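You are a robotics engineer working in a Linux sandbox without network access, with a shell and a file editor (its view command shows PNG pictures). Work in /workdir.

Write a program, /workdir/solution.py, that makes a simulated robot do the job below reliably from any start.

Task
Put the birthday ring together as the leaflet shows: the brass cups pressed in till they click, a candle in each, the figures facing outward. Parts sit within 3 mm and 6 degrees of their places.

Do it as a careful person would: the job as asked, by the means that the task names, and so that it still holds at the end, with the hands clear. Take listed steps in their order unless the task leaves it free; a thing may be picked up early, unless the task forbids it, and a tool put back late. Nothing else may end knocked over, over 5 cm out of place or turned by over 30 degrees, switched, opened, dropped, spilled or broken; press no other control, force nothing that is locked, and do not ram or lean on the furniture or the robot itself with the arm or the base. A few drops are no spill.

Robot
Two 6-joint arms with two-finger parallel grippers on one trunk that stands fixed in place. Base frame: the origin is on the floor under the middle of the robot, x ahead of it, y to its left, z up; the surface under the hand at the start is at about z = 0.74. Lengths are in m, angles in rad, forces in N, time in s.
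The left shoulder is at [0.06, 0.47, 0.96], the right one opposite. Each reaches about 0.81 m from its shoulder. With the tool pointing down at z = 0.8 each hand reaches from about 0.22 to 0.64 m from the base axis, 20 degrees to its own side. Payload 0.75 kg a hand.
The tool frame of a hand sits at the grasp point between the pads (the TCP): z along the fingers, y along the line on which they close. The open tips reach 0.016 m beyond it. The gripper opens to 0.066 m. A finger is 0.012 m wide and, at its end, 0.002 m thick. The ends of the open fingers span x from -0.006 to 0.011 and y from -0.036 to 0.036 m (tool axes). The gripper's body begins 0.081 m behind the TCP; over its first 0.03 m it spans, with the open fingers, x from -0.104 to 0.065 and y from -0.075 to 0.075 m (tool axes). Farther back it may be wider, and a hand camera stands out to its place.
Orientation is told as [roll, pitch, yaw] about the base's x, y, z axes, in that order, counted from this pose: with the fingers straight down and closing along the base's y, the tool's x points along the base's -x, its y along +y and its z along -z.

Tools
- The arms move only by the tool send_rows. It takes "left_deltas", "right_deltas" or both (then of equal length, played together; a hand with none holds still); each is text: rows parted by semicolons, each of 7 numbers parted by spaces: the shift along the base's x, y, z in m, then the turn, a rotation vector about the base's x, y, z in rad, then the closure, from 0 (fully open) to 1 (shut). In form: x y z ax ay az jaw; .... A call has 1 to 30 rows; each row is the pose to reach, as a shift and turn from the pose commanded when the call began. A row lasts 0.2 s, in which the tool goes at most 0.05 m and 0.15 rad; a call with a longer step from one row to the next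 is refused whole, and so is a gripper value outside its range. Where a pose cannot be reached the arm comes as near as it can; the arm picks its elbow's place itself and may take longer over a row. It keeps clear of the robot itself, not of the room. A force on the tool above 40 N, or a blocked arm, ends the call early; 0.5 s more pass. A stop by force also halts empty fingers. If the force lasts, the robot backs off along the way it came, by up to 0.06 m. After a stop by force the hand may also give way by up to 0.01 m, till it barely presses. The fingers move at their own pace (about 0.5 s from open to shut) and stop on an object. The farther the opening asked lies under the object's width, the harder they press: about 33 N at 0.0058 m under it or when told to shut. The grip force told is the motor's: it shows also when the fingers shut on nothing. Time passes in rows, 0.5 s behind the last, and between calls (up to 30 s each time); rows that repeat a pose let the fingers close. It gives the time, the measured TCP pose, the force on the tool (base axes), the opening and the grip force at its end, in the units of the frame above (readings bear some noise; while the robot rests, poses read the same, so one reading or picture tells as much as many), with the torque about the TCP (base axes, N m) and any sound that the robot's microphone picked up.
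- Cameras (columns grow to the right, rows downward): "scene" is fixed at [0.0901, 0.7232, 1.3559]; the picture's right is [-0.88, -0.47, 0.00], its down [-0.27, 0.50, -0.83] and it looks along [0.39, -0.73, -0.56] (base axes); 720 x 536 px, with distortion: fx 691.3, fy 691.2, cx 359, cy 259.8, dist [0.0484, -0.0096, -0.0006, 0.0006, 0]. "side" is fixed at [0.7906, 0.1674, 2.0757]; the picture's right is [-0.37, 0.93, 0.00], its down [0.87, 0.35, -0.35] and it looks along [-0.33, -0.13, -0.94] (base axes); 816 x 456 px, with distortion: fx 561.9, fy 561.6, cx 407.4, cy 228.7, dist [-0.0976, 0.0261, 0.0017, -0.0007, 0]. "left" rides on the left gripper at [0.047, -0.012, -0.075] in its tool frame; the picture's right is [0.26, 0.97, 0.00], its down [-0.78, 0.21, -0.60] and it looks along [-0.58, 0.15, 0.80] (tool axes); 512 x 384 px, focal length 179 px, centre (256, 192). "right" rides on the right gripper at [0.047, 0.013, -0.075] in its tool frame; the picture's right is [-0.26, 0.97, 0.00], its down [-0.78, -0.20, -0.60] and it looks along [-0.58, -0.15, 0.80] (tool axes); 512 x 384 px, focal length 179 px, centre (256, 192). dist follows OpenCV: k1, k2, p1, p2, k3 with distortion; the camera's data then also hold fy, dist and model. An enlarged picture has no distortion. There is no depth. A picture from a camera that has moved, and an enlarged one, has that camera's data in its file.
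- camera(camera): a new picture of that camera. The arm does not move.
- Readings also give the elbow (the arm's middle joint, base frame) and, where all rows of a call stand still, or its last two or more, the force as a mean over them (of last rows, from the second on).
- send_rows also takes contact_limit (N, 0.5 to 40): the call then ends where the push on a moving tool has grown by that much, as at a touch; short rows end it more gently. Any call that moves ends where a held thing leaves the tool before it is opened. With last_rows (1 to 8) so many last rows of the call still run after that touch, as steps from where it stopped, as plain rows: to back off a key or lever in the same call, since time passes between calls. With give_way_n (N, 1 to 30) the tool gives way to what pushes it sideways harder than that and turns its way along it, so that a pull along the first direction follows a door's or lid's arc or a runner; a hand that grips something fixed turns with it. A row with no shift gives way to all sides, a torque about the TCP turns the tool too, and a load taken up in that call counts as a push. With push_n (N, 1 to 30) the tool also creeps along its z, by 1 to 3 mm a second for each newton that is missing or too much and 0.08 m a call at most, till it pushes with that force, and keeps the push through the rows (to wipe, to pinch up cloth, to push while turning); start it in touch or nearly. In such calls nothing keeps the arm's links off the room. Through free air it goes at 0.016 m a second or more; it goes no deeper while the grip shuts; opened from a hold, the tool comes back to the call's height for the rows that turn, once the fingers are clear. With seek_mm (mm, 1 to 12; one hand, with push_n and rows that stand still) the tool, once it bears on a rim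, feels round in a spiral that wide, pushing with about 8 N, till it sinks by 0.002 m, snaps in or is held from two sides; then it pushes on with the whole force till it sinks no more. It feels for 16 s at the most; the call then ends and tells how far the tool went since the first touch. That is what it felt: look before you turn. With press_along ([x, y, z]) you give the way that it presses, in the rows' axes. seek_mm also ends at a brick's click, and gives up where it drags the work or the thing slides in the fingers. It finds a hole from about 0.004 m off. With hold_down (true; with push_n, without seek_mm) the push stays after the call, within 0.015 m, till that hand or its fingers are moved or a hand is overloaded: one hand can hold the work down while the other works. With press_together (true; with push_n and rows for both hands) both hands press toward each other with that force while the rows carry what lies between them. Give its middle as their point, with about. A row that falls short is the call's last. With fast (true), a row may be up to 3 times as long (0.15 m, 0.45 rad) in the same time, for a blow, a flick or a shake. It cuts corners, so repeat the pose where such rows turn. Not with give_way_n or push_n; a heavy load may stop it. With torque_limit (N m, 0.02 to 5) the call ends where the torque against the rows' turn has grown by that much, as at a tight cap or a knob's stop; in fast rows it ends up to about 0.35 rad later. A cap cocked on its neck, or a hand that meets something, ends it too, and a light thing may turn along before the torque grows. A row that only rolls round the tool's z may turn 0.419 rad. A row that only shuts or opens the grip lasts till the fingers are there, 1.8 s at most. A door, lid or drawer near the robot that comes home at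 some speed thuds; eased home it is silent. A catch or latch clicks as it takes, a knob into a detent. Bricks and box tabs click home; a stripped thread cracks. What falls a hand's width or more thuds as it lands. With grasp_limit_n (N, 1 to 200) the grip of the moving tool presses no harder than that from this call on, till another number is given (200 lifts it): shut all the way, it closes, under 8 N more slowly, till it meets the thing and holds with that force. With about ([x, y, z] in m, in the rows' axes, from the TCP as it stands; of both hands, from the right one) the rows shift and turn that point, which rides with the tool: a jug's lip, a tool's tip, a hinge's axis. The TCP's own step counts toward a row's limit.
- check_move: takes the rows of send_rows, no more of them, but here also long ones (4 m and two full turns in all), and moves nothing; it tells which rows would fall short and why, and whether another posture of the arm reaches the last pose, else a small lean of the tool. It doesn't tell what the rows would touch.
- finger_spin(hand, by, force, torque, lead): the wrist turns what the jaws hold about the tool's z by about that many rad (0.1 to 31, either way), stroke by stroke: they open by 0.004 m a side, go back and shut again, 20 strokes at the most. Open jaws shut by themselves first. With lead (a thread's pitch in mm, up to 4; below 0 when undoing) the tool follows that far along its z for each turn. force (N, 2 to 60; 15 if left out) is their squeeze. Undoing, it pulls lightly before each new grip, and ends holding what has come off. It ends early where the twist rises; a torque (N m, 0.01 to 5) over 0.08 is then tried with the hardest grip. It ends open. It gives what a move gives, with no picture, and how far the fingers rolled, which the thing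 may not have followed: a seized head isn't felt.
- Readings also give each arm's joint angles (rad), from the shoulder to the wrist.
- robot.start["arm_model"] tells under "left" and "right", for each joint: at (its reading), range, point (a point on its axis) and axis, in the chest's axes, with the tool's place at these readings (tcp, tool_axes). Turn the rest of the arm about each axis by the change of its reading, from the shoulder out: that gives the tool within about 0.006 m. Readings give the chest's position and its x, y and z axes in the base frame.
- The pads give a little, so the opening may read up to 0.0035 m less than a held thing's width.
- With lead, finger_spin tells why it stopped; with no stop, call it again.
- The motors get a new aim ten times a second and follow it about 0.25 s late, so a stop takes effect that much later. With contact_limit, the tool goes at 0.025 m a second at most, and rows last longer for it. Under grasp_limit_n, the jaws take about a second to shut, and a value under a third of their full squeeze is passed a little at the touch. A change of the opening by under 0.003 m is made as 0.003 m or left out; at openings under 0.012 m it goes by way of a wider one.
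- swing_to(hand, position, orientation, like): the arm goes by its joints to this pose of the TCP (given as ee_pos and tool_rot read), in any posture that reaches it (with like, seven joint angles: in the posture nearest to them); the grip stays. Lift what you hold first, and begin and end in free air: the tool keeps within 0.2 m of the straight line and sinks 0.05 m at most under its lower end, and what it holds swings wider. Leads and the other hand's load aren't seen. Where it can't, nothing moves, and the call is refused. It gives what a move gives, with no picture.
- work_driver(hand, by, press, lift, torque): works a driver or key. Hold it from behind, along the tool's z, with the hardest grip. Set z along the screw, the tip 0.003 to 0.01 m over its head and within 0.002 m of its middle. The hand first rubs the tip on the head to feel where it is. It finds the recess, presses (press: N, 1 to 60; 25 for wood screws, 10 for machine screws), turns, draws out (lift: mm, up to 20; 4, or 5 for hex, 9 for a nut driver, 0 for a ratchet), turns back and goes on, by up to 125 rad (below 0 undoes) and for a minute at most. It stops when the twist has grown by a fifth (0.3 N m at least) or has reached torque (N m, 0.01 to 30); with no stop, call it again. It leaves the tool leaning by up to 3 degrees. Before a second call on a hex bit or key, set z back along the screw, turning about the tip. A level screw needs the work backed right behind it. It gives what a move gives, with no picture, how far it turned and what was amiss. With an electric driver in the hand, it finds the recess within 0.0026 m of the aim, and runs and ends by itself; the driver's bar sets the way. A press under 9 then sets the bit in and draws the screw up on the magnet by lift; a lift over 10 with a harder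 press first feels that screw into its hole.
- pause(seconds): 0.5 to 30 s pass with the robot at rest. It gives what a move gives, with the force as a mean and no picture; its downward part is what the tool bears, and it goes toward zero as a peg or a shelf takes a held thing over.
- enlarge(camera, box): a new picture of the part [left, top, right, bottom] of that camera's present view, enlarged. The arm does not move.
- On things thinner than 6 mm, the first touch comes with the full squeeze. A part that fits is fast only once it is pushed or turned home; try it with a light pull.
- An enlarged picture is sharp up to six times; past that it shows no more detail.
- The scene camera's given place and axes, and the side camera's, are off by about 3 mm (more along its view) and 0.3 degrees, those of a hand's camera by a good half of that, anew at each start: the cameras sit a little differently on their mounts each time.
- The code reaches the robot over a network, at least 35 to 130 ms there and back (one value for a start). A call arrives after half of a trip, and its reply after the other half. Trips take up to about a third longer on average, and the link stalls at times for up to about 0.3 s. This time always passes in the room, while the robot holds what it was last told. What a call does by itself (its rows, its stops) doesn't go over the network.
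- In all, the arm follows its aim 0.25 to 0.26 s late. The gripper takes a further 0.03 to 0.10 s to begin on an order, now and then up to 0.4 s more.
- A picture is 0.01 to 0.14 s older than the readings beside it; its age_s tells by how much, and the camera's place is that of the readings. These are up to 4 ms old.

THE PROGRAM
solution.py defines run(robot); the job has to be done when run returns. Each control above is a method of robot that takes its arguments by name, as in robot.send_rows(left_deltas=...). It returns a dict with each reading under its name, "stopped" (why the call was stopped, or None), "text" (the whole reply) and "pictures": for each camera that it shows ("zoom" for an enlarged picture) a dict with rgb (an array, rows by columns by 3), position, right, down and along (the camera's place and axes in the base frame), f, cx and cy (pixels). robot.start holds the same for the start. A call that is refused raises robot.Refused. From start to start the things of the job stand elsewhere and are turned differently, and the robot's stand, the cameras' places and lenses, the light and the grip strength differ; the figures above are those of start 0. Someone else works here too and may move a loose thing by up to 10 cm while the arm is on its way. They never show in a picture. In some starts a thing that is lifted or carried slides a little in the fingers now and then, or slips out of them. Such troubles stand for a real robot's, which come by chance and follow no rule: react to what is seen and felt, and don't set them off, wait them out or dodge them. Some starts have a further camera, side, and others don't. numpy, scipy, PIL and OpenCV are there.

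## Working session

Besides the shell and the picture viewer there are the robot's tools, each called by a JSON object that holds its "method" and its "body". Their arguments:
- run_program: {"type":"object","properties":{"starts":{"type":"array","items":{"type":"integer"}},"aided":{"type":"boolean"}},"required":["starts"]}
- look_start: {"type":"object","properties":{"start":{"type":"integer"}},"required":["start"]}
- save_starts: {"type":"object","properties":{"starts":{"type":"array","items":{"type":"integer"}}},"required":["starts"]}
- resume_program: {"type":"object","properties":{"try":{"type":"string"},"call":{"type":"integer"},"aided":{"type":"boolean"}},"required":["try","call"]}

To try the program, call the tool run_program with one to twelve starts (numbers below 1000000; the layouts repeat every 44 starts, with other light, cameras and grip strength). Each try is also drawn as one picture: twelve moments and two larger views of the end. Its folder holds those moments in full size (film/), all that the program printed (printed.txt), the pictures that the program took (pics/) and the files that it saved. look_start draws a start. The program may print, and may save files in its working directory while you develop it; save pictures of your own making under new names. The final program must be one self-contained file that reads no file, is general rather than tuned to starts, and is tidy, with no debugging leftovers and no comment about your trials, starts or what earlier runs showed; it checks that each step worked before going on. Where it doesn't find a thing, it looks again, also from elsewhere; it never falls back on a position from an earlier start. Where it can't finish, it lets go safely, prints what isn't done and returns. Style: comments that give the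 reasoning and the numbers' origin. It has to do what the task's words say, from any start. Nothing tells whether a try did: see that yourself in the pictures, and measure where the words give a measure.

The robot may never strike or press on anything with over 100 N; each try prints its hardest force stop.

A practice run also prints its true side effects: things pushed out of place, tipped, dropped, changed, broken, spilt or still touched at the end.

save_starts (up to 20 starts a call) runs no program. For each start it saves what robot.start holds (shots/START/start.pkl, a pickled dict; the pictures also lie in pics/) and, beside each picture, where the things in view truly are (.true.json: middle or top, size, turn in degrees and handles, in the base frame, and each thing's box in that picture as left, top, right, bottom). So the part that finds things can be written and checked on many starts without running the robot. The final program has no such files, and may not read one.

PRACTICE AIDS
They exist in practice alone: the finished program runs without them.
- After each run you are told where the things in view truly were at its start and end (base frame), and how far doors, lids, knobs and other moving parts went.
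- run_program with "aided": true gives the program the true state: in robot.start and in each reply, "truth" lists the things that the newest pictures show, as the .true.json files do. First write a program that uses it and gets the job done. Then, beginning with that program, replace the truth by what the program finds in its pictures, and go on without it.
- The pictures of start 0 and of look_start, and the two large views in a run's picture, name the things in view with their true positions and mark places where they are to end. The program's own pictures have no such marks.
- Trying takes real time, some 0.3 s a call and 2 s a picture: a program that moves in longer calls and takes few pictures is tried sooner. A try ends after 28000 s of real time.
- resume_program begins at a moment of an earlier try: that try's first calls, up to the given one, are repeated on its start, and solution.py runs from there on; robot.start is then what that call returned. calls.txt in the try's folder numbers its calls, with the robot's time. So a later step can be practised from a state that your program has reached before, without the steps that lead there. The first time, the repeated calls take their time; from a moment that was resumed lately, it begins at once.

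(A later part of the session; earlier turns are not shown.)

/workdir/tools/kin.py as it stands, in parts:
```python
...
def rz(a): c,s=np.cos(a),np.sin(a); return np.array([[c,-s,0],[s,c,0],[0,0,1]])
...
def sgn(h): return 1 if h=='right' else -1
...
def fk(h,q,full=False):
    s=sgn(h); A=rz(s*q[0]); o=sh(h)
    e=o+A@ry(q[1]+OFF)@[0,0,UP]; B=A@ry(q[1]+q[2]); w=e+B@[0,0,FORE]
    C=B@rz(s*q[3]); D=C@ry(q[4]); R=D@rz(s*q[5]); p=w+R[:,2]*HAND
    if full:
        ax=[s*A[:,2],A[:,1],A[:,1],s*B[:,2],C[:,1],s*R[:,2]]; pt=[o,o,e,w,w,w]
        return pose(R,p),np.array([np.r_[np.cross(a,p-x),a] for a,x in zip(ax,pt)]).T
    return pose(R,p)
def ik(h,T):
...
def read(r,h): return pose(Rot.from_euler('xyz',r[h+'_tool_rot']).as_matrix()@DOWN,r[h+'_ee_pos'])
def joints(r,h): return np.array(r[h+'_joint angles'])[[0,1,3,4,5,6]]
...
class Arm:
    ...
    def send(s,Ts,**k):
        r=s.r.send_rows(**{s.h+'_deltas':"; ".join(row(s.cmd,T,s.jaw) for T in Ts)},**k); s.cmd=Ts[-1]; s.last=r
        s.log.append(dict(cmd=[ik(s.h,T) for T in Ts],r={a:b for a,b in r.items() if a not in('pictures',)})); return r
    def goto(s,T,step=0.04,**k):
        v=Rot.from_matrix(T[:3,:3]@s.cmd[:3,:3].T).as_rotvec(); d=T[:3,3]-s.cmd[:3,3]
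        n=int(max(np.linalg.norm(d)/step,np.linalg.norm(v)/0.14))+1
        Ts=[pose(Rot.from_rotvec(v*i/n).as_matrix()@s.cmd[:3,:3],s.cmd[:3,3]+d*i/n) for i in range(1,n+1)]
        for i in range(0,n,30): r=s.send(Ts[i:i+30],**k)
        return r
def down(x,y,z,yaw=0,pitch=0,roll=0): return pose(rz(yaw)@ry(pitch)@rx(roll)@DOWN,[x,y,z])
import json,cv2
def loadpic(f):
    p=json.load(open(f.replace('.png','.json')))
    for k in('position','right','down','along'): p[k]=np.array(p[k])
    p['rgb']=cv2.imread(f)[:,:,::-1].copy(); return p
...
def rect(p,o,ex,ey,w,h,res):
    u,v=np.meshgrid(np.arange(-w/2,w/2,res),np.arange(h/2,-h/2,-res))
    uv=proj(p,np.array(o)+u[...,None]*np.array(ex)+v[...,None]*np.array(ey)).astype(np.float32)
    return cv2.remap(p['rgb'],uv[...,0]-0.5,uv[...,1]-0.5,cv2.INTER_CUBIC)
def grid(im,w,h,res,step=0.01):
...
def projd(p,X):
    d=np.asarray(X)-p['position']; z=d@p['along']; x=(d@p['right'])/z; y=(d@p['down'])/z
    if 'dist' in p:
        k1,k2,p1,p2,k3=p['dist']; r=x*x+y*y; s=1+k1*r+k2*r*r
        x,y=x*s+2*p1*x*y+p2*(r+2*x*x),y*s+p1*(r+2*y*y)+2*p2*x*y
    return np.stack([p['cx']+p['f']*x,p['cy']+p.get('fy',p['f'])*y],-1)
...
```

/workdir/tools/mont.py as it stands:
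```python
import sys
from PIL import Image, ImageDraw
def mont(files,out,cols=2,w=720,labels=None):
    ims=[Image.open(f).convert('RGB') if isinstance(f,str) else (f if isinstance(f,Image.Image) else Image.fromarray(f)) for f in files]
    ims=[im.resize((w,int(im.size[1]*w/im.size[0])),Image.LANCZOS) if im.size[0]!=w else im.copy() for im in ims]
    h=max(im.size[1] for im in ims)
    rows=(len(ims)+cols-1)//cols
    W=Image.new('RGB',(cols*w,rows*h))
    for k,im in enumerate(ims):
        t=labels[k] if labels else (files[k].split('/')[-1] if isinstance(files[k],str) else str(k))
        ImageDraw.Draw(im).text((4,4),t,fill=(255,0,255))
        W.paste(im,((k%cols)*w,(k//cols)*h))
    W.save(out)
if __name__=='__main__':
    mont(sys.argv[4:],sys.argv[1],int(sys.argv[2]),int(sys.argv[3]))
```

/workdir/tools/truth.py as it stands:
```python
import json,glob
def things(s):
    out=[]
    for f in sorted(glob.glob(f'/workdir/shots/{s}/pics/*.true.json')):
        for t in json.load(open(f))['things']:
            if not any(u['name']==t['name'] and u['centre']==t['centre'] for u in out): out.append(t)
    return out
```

View /tmp/b.png

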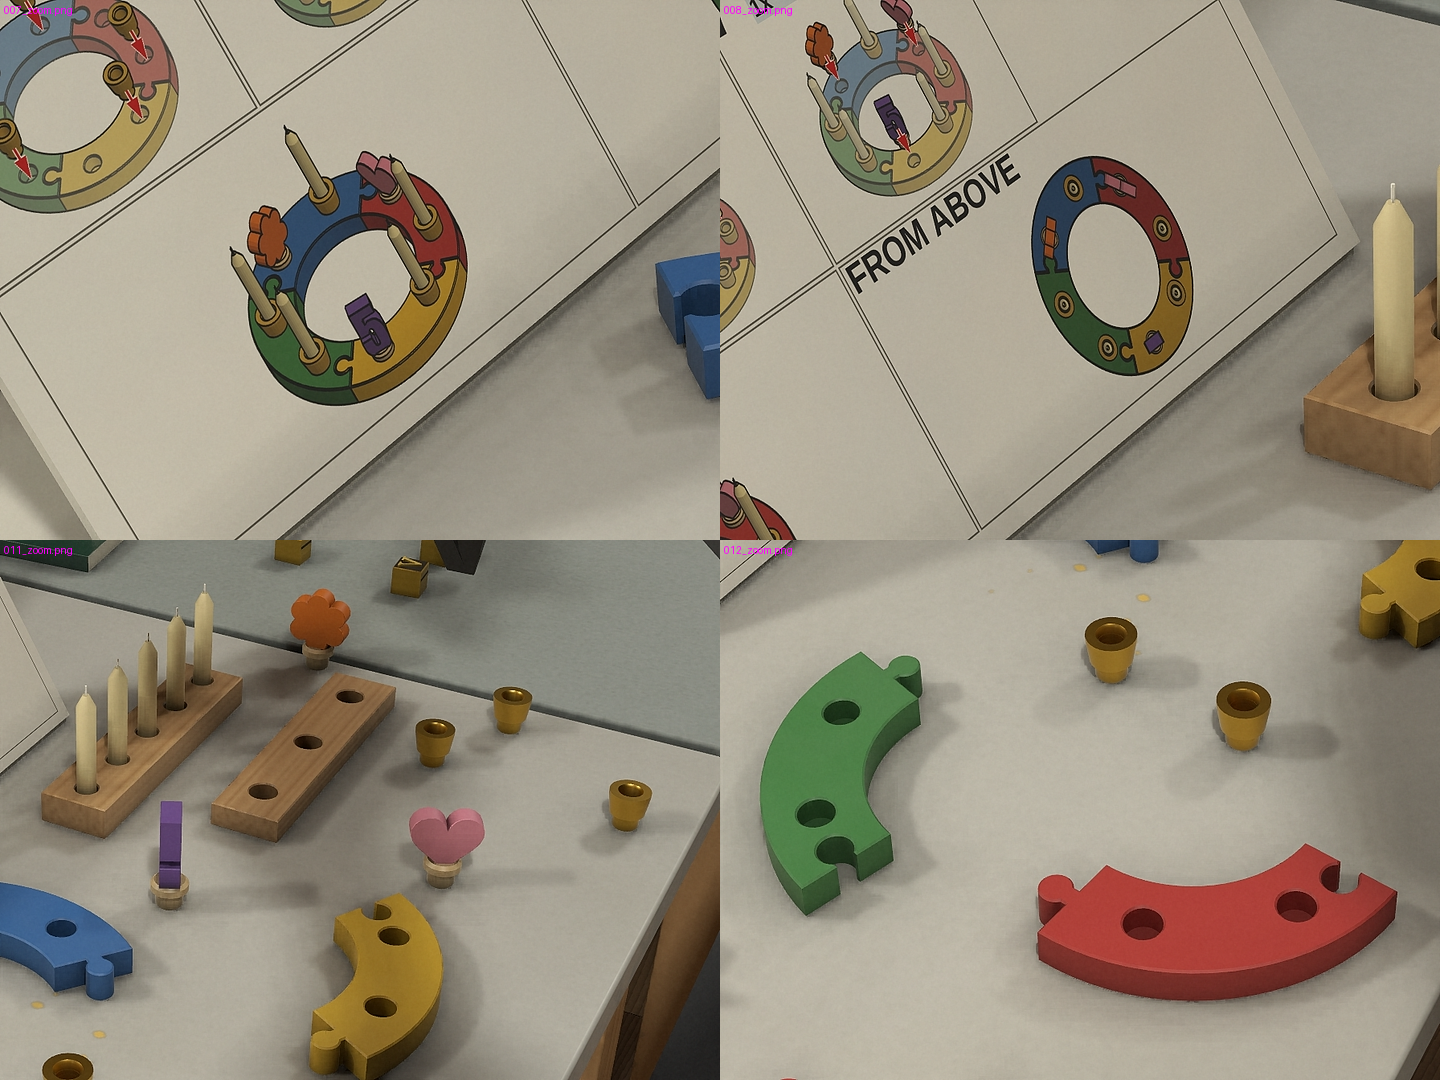

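View /tmp/a.png

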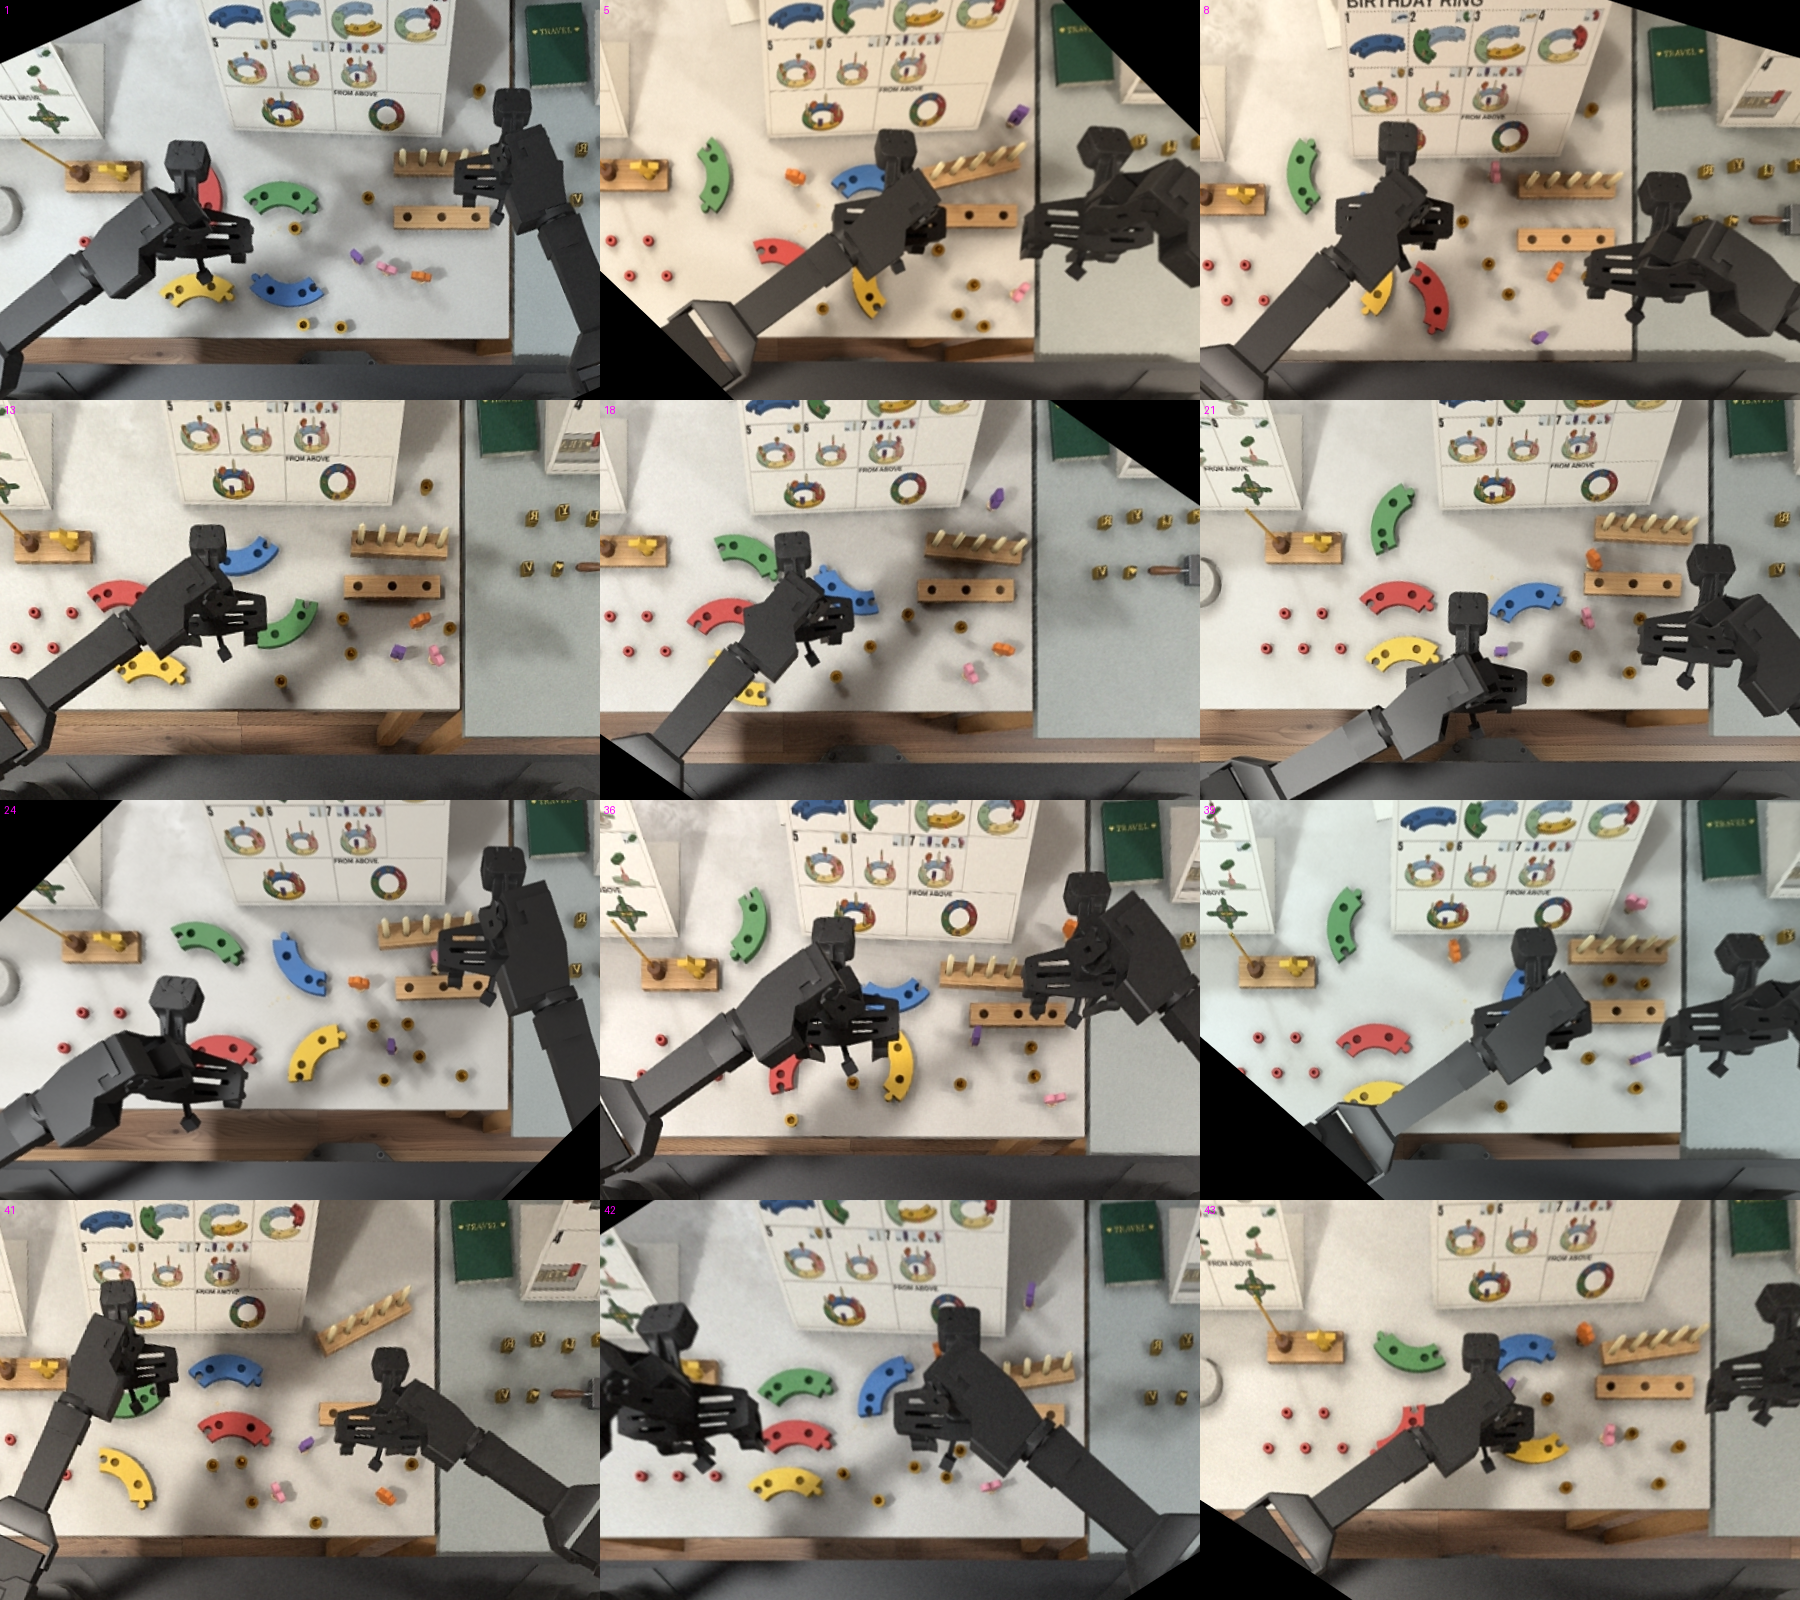

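```bash
cd /workdir; rm -f /tmp/a.png /tmp/b.png
grep -n -i -v "send_rows$\|camera$" runs/007_start0/calls.txt | head -12; python3 - <<'E'
import sys,pickle,glob; sys.path.insert(0,'tools')
from kin import *
np.set_printoptions(precision=0,suppress=True,linewidth=200)
L=pickle.load(open('runs/007_start0/log.pkl','rb'))
for h in('left','right'):
    print(h,[int(np.linalg.norm(p['T'][:3,3]-fk(h,p['qc'])[:3,3])*1000) for p in L[h][::2]])
im=np.full((900,1300,3),255,np.uint8)
E=np.array([(joints(l['r'],'right')-l['cmd'][-1])*1000 for l in L['ramp']])
for j in range(6):
    cv2.line(im,(0,75+150*j),(1300,75+150*j),(150,150,150))
    for m in(-20,-10,10,20): cv2.line(im,(0,75+150*j+m*2),(1300,75+150*j+m*2),(225,225,225))
    cv2.polylines(im,[np.int32(np.c_[np.arange(len(E))*10+20,75+150*j-E[:,j]*2])],False,(0,0,255),1)
cv2.imwrite('/tmp/b.png',im)
E
```

```text
left [5, 5, 4, 208, 207, 248, 183, 295, 293, 264, 303, 173, 185, 189, 179, 208, 208, 212, 206, 187, 165, 235, 220, 327, 255, 303, 298, 144, 150, 211, 106, 109, 117, 111, 119, 107]
right [4, 5, 19, 19, 15, 3, 11, 7, 4, 4, 17, 3, 10, 7, 5, 4, 18, 10, 3, 4, 3, 4, 171, 229, 150, 131, 138, 188, 141, 121, 118, 113, 104, 111, 100, 98]
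```

```bash
cd /workdir; python3 - <<'E'
import sys,pickle,glob; sys.path.insert(0,'tools')
from kin import *
from mont import mont
np.set_printoptions(precision=3,suppress=True,linewidth=200)
L=pickle.load(open('runs/007_start0/log.pkl','rb'))
for h,i in(('left',6),('right',44)):
    for p in L[h][i-1:i+2]: print(h,p['qc'],p['q'],p['T'][:3,3],fk(h,p['qc'])[:3,3])
mont([L[h][i]['pic']['rgb'] for h,i in(('left',0),('left',4),('right',0),('right',10),('right',20),('right',30))],'/tmp/a.png',3,512)
E
sed -n 12,28p runs/007_start0/calls.txt
```

```text
left [ 1.258  0.816  0.631 -0.283  1.869 -0.394] [ 1.255  0.869  0.588 -0.26   1.899 -0.405] [ 0.269 -0.011  0.953] [ 0.271 -0.01   0.97 ]
left [ 0.755  0.809  0.58  -0.003  2.097 -1.889] [ 1.25   0.866  0.593 -0.26   1.904 -0.422] [ 0.27  -0.009  0.954] [0.414 0.137 0.99 ]
left [ 0.755  0.809  0.58  -0.003  2.097 -1.889] [ 1.243  0.834  0.625 -0.257  1.897 -0.394] [ 0.272 -0.004  0.962] [0.414 0.137 0.99 ]
right [ 1.065  0.953  0.605 -0.037  1.77  -0.567] [ 1.061  0.967  0.574 -0.023  1.806 -0.564] [ 0.328 -0.001  0.894] [0.329 0.001 0.893]
right [ 0.965  0.194  1.893 -0.035  1.109 -0.381] [ 1.056  0.946  0.681 -0.024  1.751 -0.555] [ 0.326 -0.01   0.876] [ 0.274 -0.172  0.896]
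right [ 0.965  0.194  1.893 -0.035  1.109 -0.381] [ 1.058  0.946  0.688 -0.03   1.749 -0.555] [ 0.325 -0.011  0.874] [ 0.274 -0.172  0.896]
12 22.2 s camera
13 23.8 s send_rows
14 23.9 s camera
15 29.3 s send_rows
16 30.1 s send_rows
17 30.1 s camera
18 31.7 s send_rows
19 31.8 s camera
20 32.8 s send_rows
21 33.5 s send_rows
22 33.6 s camera
23 34.7 s send_rows
24 34.8 s camera
25 36.6 s send_rows
26 40.0 s send_rows
27 40.8 s send_rows
28 40.9 s camera
```

View /tmp/b.png

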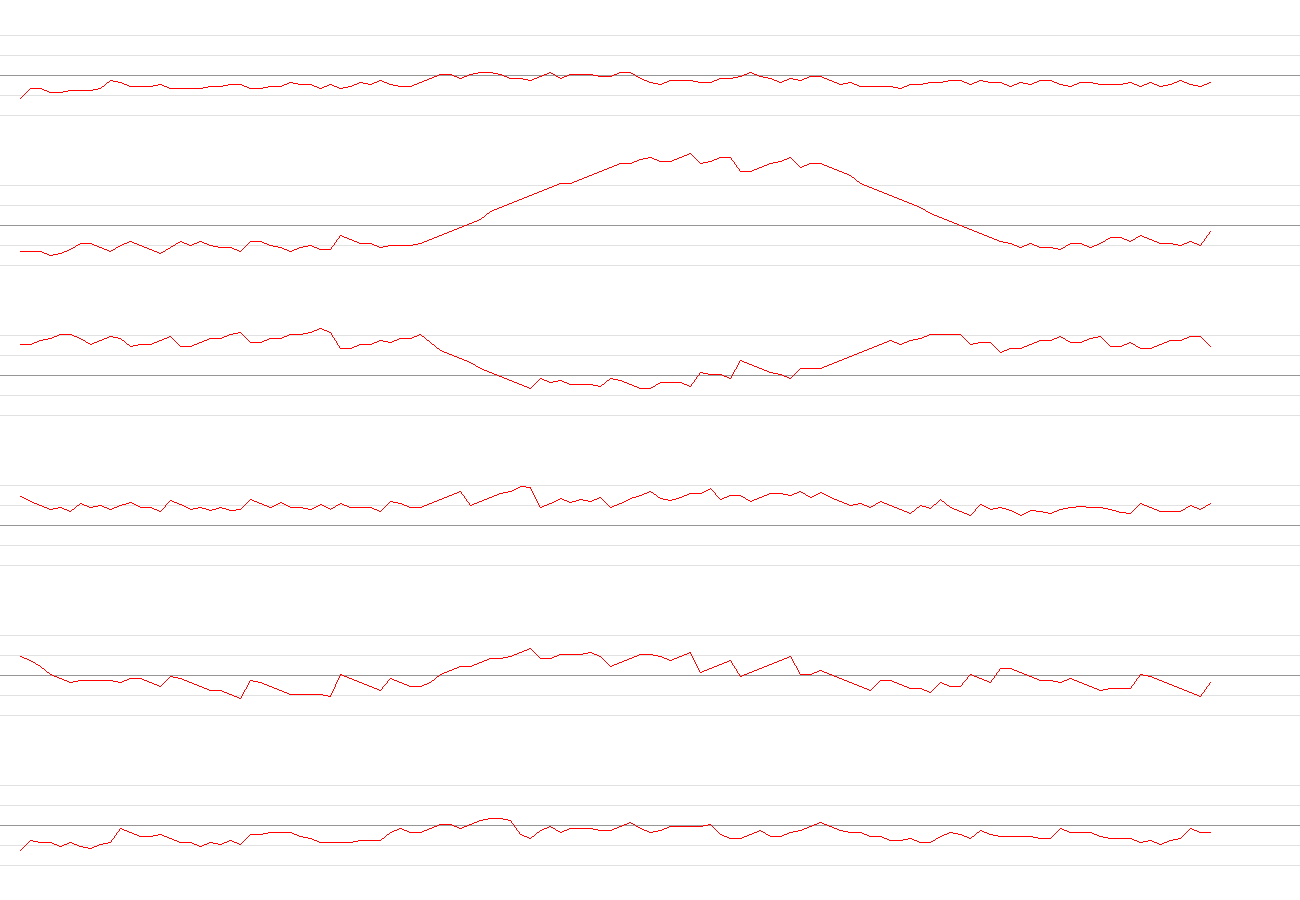

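```bash
cd /workdir
ls -la /tmp/a.png
```

```text
-rw-r--r-- 1 agent agent 1627412 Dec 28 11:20 /tmp/a.png
```

View /tmp/a.png

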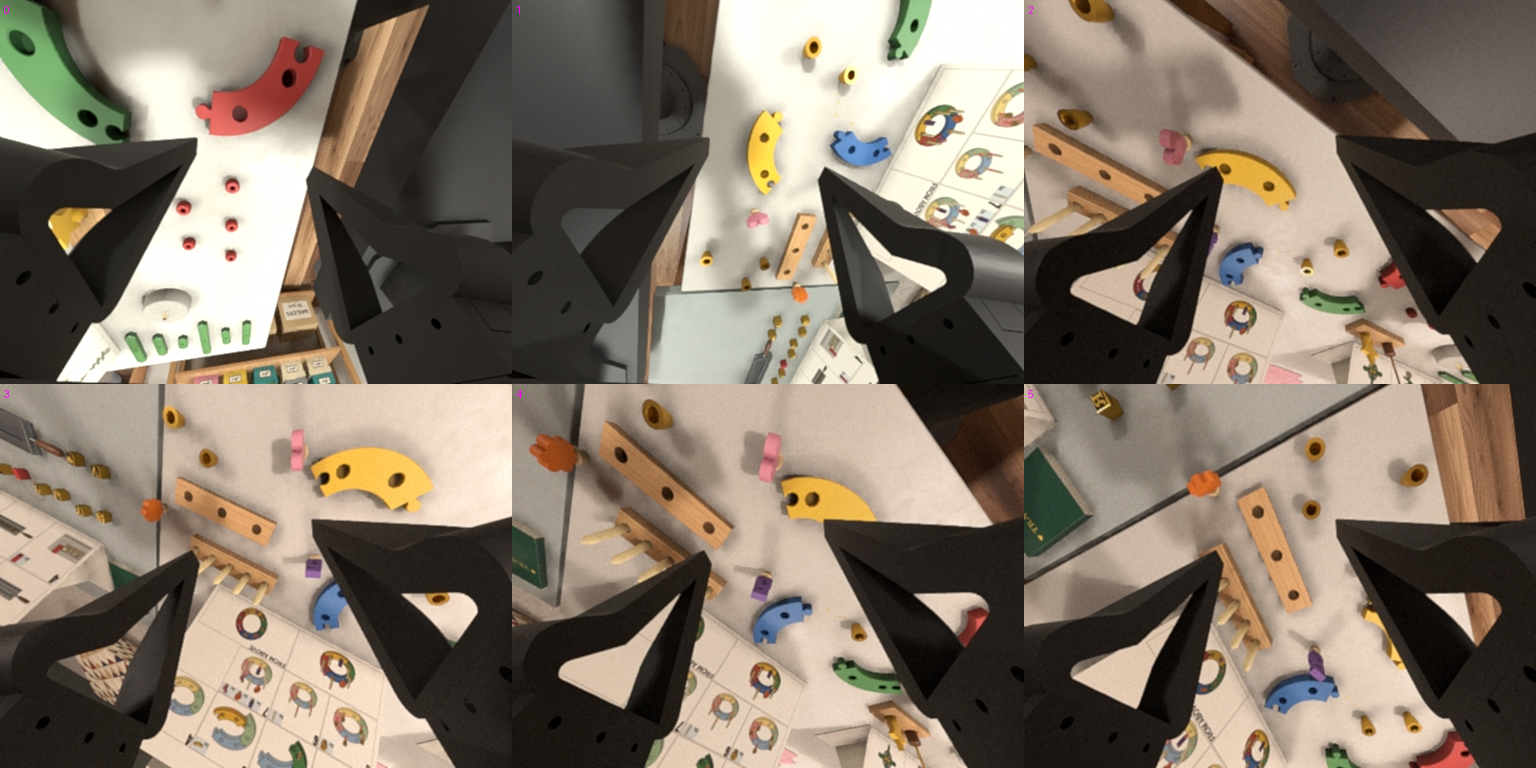

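```bash
cd /workdir; python3 - <<'E'
s=open('tools/kin.py').read()
s=s.replace("s.cmd=Ts[-1]; s.last=r\n","s.cmd=Ts[-1]; s.last=r\n        if r['stopped']: print('STOP',r['stopped'],r[s.h+'_ft_force'],r[s.h+'_joint angles']); s.cmd=read(r,s.h)\n")
s=s.replace("def down(x","""    def jmove(s,q):
        for k in range(3):
            qa=ik(s.h,s.cmd); n=int(max(np.abs(q-qa)[:3].max()/0.06,np.abs(q-qa)[3:].max()/0.07))+1
            Ts=[fk(s.h,qa+(q-qa)*i/n) for i in range(1,n+1)]
            for i in range(0,n,30):
                r=s.send(Ts[i:i+30],fast=True)
                if r['stopped']: break
            else: return r
def down(x""")
open('tools/kin.py','w').write(s)
E
cat > solution.py <<'E'
import sys,pickle; sys.path.insert(0,'/workdir/tools')
from kin import *
def run(robot):
    rng=np.random.default_rng(1)
    out={'truth':robot.start['truth'],'zoom':[]}; 
    arms={h:Arm(robot,h) for h in('left','right')}
    for h in arms: arms[h].goto(down(0.25,-0.62*sgn(h),1.08))
    p=robot.start['pictures']['scene']
    for t in robot.start['truth']:
        if 'quarter' in t['name'] or ('candle' in t['name'] and 'cup' not in t['name'] and len(out['zoom'])): continue
        u,v=projd(p,t['centre'])
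        try: out['zoom'].append((t,robot.enlarge(camera='scene',box=[int(u-60),int(v-45),int(u+60),int(v+45)])['pictures']['zoom']))
        except robot.Refused as e: print(e)
    Q=[np.array(t['centre']) for t in robot.start['truth'] if 'quarter' in t['name']]
    for h,A in arms.items():
        A.goto(down(0.35,-0.13*sgn(h),0.95))
        pics=[]
        while len(pics)<50:
            p=np.array([rng.uniform(0.22,0.47),-sgn(h)*rng.uniform(-0.12,0.3),rng.uniform(0.88,0.98)])
            T=down(*p,rng.uniform(-2.5,2.5)+0.6*sgn(h),rng.normal(0,0.25),rng.normal(0,0.25)); q=ik(h,T)
            if q is None or q[1]>1.15 or q[2]<0.85 or abs(q[5])>2.9 or q[4]>2.1 or q[4]<0.4: continue
            c=T[:3,3]+T[:3,:3]@[0.047,0,-0.075]; a=T[:3,:3]@[-0.2,0,0.98]
            cs=[(x-c)@a/np.linalg.norm(x-c) for x in Q]
            if sorted(cs)[-2]<0.72: continue
            qa=ik(h,A.cmd)
            if min(fk(h,qa+(q-qa)*i/10)[2,3] for i in range(11))<0.875: continue
            A.jmove(q)
            r=A.send([A.cmd])
            pics.append(dict(q=joints(r,h),qc=q,T=read(r,h),r=r,pic=robot.camera(camera=h)['pictures'][h]))
            d=np.array([0.04,0.05,0.04,0.04,0.04,0.04])*rng.choice([-1,1],6)
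            r=A.send([fk(h,q+d*k) for k in(.33,.66,1,1,.66,.33,0,0)])
            pics.append(dict(q=joints(r,h),qc=q,d=d,T=read(r,h),r=r,pic=robot.camera(camera=h)['pictures'][h]))
        out[h]=pics
        A.jmove(ik(h,down(0.3,-0.3*sgn(h),1.05))); A.goto(down(0.25,-0.62*sgn(h),1.08))
    pickle.dump(out,open('log.pkl','wb'))
E
```

```text
(no output)
```

{"method": "run_program", "body": {"starts": [0,7,29], "aided": true}}

```text
start 0: the program ran to its end; ended at 474 s after 286 calls; force stops 0; side effects: none; picture: runs/008_start0/film.png
truly, at the start (base frame, m): ring quarter middle [0.537, 0.026, 0.749], turned -174.0 degrees; ring quarter middle [0.508, 0.255, 0.749], turned -63.0 degrees; ring quarter middle [0.338, -0.029, 0.749], turned 105.0 degrees; ring quarter middle [0.32, 0.249, 0.749], turned 37.0 degrees; birthday candle middle [0.562, -0.109, 0.785], turned 180.0 degrees; birthday candle middle [0.562, -0.148, 0.785], turned 180.0 degrees; birthday candle middle [0.562, -0.187, 0.785], turned 180.0 degrees; birthday candle middle [0.562, -0.226, 0.785], turned 180.0 degrees; birthday candle middle [0.562, -0.265, 0.785], turned 180.0 degrees; heart figure middle [0.348, -0.146, 0.764], turned 26.0 degrees; flower figure middle [0.517, -0.357, 0.768], turned 3.0 degrees; five figure middle [0.476, -0.051, 0.771], turned -64.0 degrees; brass candle cup middle [0.44, 0.129, 0.752], turned 69.0 degrees; brass candle cup middle [0.364, 0.139, 0.752], turned -6.0 degrees; brass candle cup middle [0.271, -0.258, 0.752], turned 144.0 degrees; brass candle cup middle [0.371, -0.336, 0.752], turned -170.0 degrees
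truly, at the end (base frame, m): ring quarter middle [0.537, 0.026, 0.749], turned -174.0 degrees; ring quarter middle [0.508, 0.255, 0.749], turned -63.0 degrees; ring quarter middle [0.338, -0.029, 0.749], turned 105.0 degrees; ring quarter middle [0.32, 0.249, 0.749], turned 37.0 degrees; birthday candle middle [0.562, -0.109, 0.785], turned 180.0 degrees; birthday candle middle [0.562, -0.148, 0.785], turned 180.0 degrees; birthday candle middle [0.562, -0.187, 0.785], turned 180.0 degrees; birthday candle middle [0.562, -0.226, 0.785], turned 180.0 degrees; birthday candle middle [0.562, -0.265, 0.785], turned 180.0 degrees; heart figure middle [0.348, -0.146, 0.764], turned 26.0 degrees; flower figure middle [0.517, -0.357, 0.768], turned 3.0 degrees; five figure middle [0.476, -0.051, 0.771], turned -64.0 degrees; brass candle cup middle [0.44, 0.129, 0.752], turned 69.0 degrees; brass candle cup middle [0.364, 0.139, 0.752], turned -6.0 degrees; brass candle cup middle [0.271, -0.258, 0.752], turned 144.0 degrees; brass candle cup middle [0.371, -0.336, 0.752], turned -170.0 degrees

start 7: the program ran to its end; ended at 469 s after 282 calls; force stops 0; side effects: none; picture: runs/008_start7/film.png
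truly, at the start (base frame, m): ring quarter middle [0.536, -0.005, 0.749], turned 82.0 degrees; ring quarter middle [0.594, 0.185, 0.749], turned -99.0 degrees; ring quarter middle [0.361, 0.167, 0.749], turned -82.0 degrees; ring quarter middle [0.474, 0.174, 0.749], turned -93.0 degrees; birthday candle middle [0.632, -0.198, 0.785], turned 178.0 degrees; birthday candle middle [0.63, -0.237, 0.785], turned 178.0 degrees; birthday candle middle [0.629, -0.276, 0.785], turned 178.0 degrees; birthday candle middle [0.627, -0.315, 0.785], turned 178.0 degrees; birthday candle middle [0.626, -0.354, 0.785], turned 178.0 degrees; heart figure middle [0.568, -0.305, 0.764], turned 121.0 degrees; flower figure middle [0.545, -0.135, 0.768], turned 15.0 degrees; five figure middle [0.442, -0.27, 0.771], turned -47.0 degrees; brass candle cup middle [0.387, -0.055, 0.752], turned -79.0 degrees; brass candle cup middle [0.341, -0.209, 0.752], turned 79.0 degrees; brass candle cup middle [0.39, -0.268, 0.752], turned 9.0 degrees; brass candle cup middle [0.4, 0.046, 0.752], turned -15.0 degrees
truly, at the end (base frame, m): ring quarter middle [0.536, -0.005, 0.749], turned 82.0 degrees; ring quarter middle [0.594, 0.185, 0.749], turned -99.0 degrees; ring quarter middle [0.361, 0.167, 0.749], turned -82.0 degrees; ring quarter middle [0.474, 0.174, 0.749], turned -93.0 degrees; birthday candle middle [0.632, -0.198, 0.785], turned 178.0 degrees; birthday candle middle [0.63, -0.237, 0.785], turned 178.0 degrees; birthday candle middle [0.629, -0.276, 0.785], turned 178.0 degrees; birthday candle middle [0.627, -0.315, 0.785], turned 178.0 degrees; birthday candle middle [0.626, -0.354, 0.785], turned 178.0 degrees; heart figure middle [0.568, -0.305, 0.764], turned 121.0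 degrees; flower figure middle [0.545, -0.135, 0.768], turned 15.0 degrees; five figure middle [0.442, -0.27, 0.771], turned -47.0 degrees; brass candle cup middle [0.387, -0.055, 0.752], turned -79.0 degrees; brass candle cup middle [0.341, -0.209, 0.752], turned 79.0 degrees; brass candle cup middle [0.39, -0.268, 0.752], turned 9.0 degrees; brass candle cup middle [0.4, 0.046, 0.752], turned -15.0 degrees

start 29: the program ran to its end; ended at 459 s after 284 calls; force stops 0; side effects: none; picture: runs/008_start29/film.png
truly, at the start (base frame, m): ring quarter middle [0.47, -0.054, 0.749], turned 8.0 degrees; ring quarter middle [0.472, 0.058, 0.749], turned -16.0 degrees; ring quarter middle [0.234, 0.082, 0.749], turned -86.0 degrees; ring quarter middle [0.351, 0.221, 0.749], turned -177.0 degrees; birthday candle middle [0.505, -0.162, 0.785], turned -178.0 degrees; birthday candle middle [0.507, -0.201, 0.785], turned -178.0 degrees; birthday candle middle [0.508, -0.24, 0.785], turned -178.0 degrees; birthday candle middle [0.51, -0.279, 0.785], turned -178.0 degrees; birthday candle middle [0.512, -0.318, 0.785], turned -178.0 degrees; heart figure middle [0.225, -0.069, 0.764], turned 77.0 degrees; flower figure middle [0.276, -0.185, 0.768], turned -178.0 degrees; five figure middle [0.262, -0.244, 0.771], turned -142.0 degrees; brass candle cup middle [0.329, -0.176, 0.752], turned 16.0 degrees; brass candle cup middle [0.326, -0.249, 0.752], turned -173.0 degrees; brass candle cup middle [0.353, 0.134, 0.752], turned 42.0 degrees; brass candle cup middle [0.29, -0.069, 0.752], turned 5.0 degrees
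truly, at the end (base frame, m): ring quarter middle [0.47, -0.054, 0.749], turned 8.0 degrees; ring quarter middle [0.472, 0.058, 0.749], turned -16.0 degrees; ring quarter middle [0.234, 0.082, 0.749], turned -86.0 degrees; ring quarter middle [0.351, 0.221, 0.749], turned -177.0 degrees; birthday candle middle [0.505, -0.162, 0.785], turned -178.0 degrees; birthday candle middle [0.507, -0.201, 0.785], turned -178.0 degrees; birthday candle middle [0.508, -0.24, 0.785], turned -178.0 degrees; birthday candle middle [0.51, -0.279, 0.785], turned -178.0 degrees; birthday candle middle [0.512, -0.318, 0.785], turned -178.0 degrees; heart figure middle [0.225, -0.069, 0.764], turned 77.0 degrees; flower figure middle [0.276, -0.185, 0.768], turned -178.0 degrees; five figure middle [0.262, -0.244, 0.771], turned -142.0 degrees; brass candle cup middle [0.329, -0.176, 0.752], turned 16.0 degrees; brass candle cup middle [0.326, -0.249, 0.752], turned -173.0 degrees; brass candle cup middle [0.353, 0.134, 0.752], turned 42.0 degrees; brass candle cup middle [0.29, -0.069, 0.752], turned 5.0 degrees
```

```bash
cd /workdir; ls -l --time-style=full-iso runs/008*/log.pkl runs/008*/solution.py | cut -c30-; rm -f /tmp/a.png; python3 - <<'E'
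import sys,pickle,glob; sys.path.insert(0,'tools')
from kin import *
tiles={}
for s in (0,7,29):
    L=pickle.load(open(f'runs/008_start{s}/log.pkl','rb'))
    for t,p in L['zoom']:
        if 'figure' in t['name']:
            R=rz(np.radians(t['yaw'])); n=R[:,1]; d=p['position']-t['centre']; d/=np.linalg.norm(d); sg=np.sign(n@d)
            print(s,t['name'],t['yaw'],round(n@d,2),t['size'])
            o=np.array(t['centre'])+n*sg*0.005; o[2]=0.775
            tiles[s,t['name']]=grid(rect(p,o,R[:,0],[0,0,1],0.06,0.08,1e-4*1.25),0.06,0.08,1.25e-4,0.005)
cv2.imwrite('/tmp/a.png',np.vstack([np.hstack([tiles[s,n+' figure'] for n in('heart','flower','five')]) for s in(7,29)])[:,:,::-1])
E
```

```text
8885 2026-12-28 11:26:48.248031609 +0000 runs/008_start0/log.pkl
2056 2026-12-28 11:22:22.161108507 +0000 runs/008_start0/solution.py
8910 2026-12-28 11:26:43.840031423 +0000 runs/008_start29/log.pkl
2056 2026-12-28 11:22:23.339229130 +0000 runs/008_start29/solution.py
8143 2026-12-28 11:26:43.852031423 +0000 runs/008_start7/log.pkl
2056 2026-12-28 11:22:23.566437152 +0000 runs/008_start7/solution.py
0 heart figure 26.0 0.83 [0.042, 0.022, 0.048]
0 flower figure 3.0 0.85 [0.039, 0.022, 0.057]
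0 five figure -64.0 -0.01 [0.025, 0.022, 0.062]
7 heart figure 121.0 0.56 [0.042, 0.022, 0.048]
7 flower figure 15.0 -0.29 [0.039, 0.022, 0.057]
7 five figure -47.0 -0.51 [0.025, 0.022, 0.062]
29 heart figure 77.0 -0.7 [0.042, 0.022, 0.048]
29 flower figure -178.0 0.21 [0.039, 0.022, 0.057]
29 five figure -142.0 0.52 [0.025, 0.022, 0.062]
```

View /tmp/a.png

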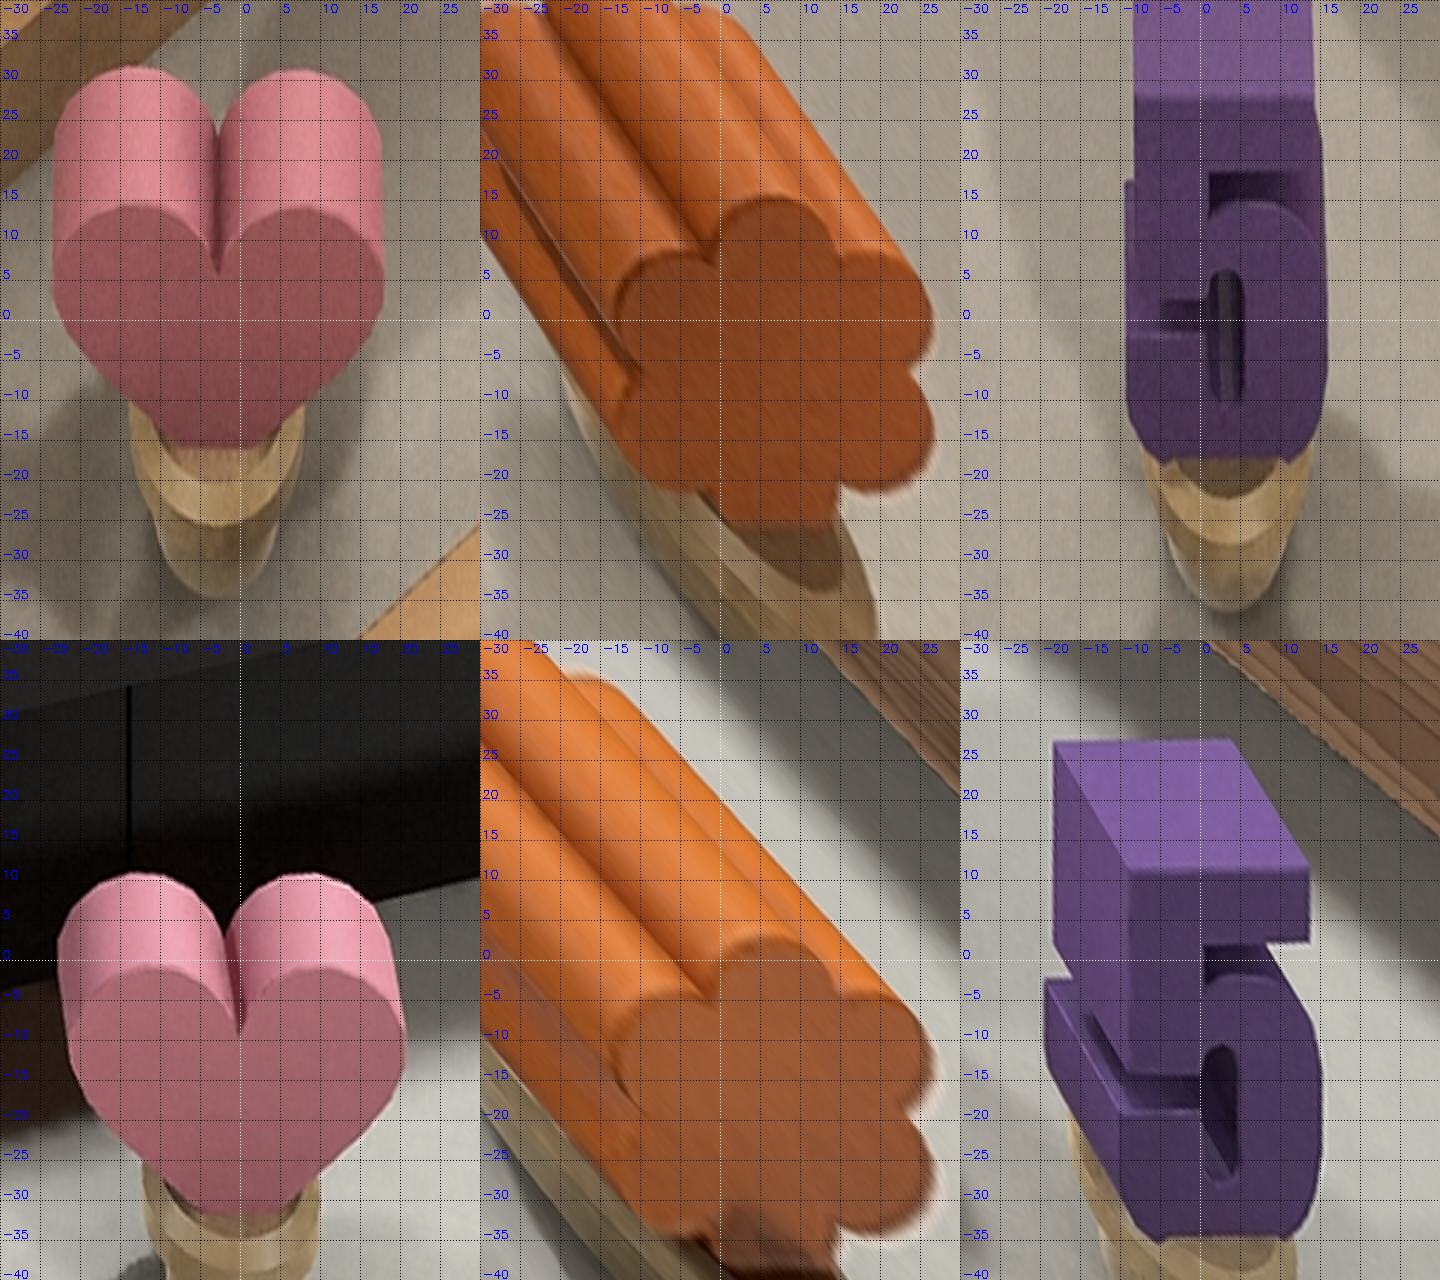

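```bash
cd /workdir
rm -f /tmp/a.png; python3 - <<'E'
import sys,pickle,glob; sys.path.insert(0,'tools')
from kin import *
from truth import things
D={}
W=[]
for s in list(range(48))+[88,89]:
    T=things(s)
    for cam in('scene','side'):
        p=loadpic(f'shots/{s}/pics/000_{cam}.png'); im=p['rgb'].astype(float)
        g=np.stack(np.meshgrid(np.arange(.3,.55,.01),np.arange(-.25,.3,.01),[.74]),-1).reshape(-1,3); uv=projd(p,g).astype(int)
        ok=(uv[:,0]>=0)&(uv[:,0]<im.shape[1])&(uv[:,1]>=0)&(uv[:,1]<im.shape[0]); px=im[uv[ok,1],uv[ok,0]]; px=px[px.min(1)>90]
        w=np.median(px/px.mean(1,keepdims=True),0); W.append(np.r_[w,np.median(px)])
        qi=0
        for t in T:
            n=t['name']; c=np.array(t['centre'])
            if 'quarter' in n: n='bgyr'[qi]; qi+=1; c=c+rz(np.radians(t['yaw']))@[0,0.008,0.009]
            elif 'figure' in n: c=c+[0,0,0.01]
            u,v=projd(p,c).astype(int)
            if not(2<u<im.shape[1]-2 and 2<v<im.shape[0]-2): continue
            D.setdefault(n,[]).append(np.median(im[v-1:v+2,u-1:u+2].reshape(-1,3),0)/w)
        D.setdefault('table',[]).extend(list(px[::60]/w))
print(np.percentile(W,[0,10,50,90,100],axis=0).round(2))
im=np.full((1000,1000,3),255,np.uint8)
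def ch(c): l=np.log(c+8); return np.stack([l[...,0]-l[...,1],l[...,2]-l[...,1]],-1)
def P(c): return (int(400+c[0]*300),int(300-c[1]*300))
for a in np.arange(-2,2.1,.5): cv2.line(im,P((a,-3)),P((a,3)),(220,220,220)); cv2.line(im,P((-3,a)),P((3,a)),(220,220,220))
col=dict(zip(D,[(255,0,0),(0,160,0),(0,220,220),(0,0,255),(200,200,0),(200,100,255),(0,120,255),(160,0,120),(0,80,120),(0,0,0)]))
for n,v in D.items():
    v=np.array(v); v=v[v.max(1)>55]; c=ch(v); print(n,np.median(c,0).round(2),np.percentile(v.max(1),[5,50,95]).round())
    for x in c: cv2.circle(im,P(x),2,col[n],-1)
cv2.imwrite('/tmp/a.png',im)
E
```

```text
[[  0.99   0.99   0.83 134.  ]
 [  1.02   1.     0.91 161.85]
 [  1.05   1.01   0.94 177.5 ]
 [  1.09   1.02   0.97 194.1 ]
 [  1.18   1.02   0.99 213.  ]]
b [-0.39  0.4 ] [129. 181. 207.]
g [-0.39 -0.35] [ 74. 155. 173.]
y [ 0.15 -0.78] [144. 216. 244.]
r [ 0.76 -0.01] [137. 196. 222.]
birthday candle [ 0.09 -0.25] [112. 154. 196.]
heart figure [0.41 0.12] [126. 167. 211.]
flower figure [ 0.55 -0.65] [124. 175. 217.]
five figure [0.24 0.48] [ 88. 121. 169.]
brass candle cup [ 0.25 -0.84] [ 61. 112. 199.]
table [-0.  0.] [122. 185. 228.]
```

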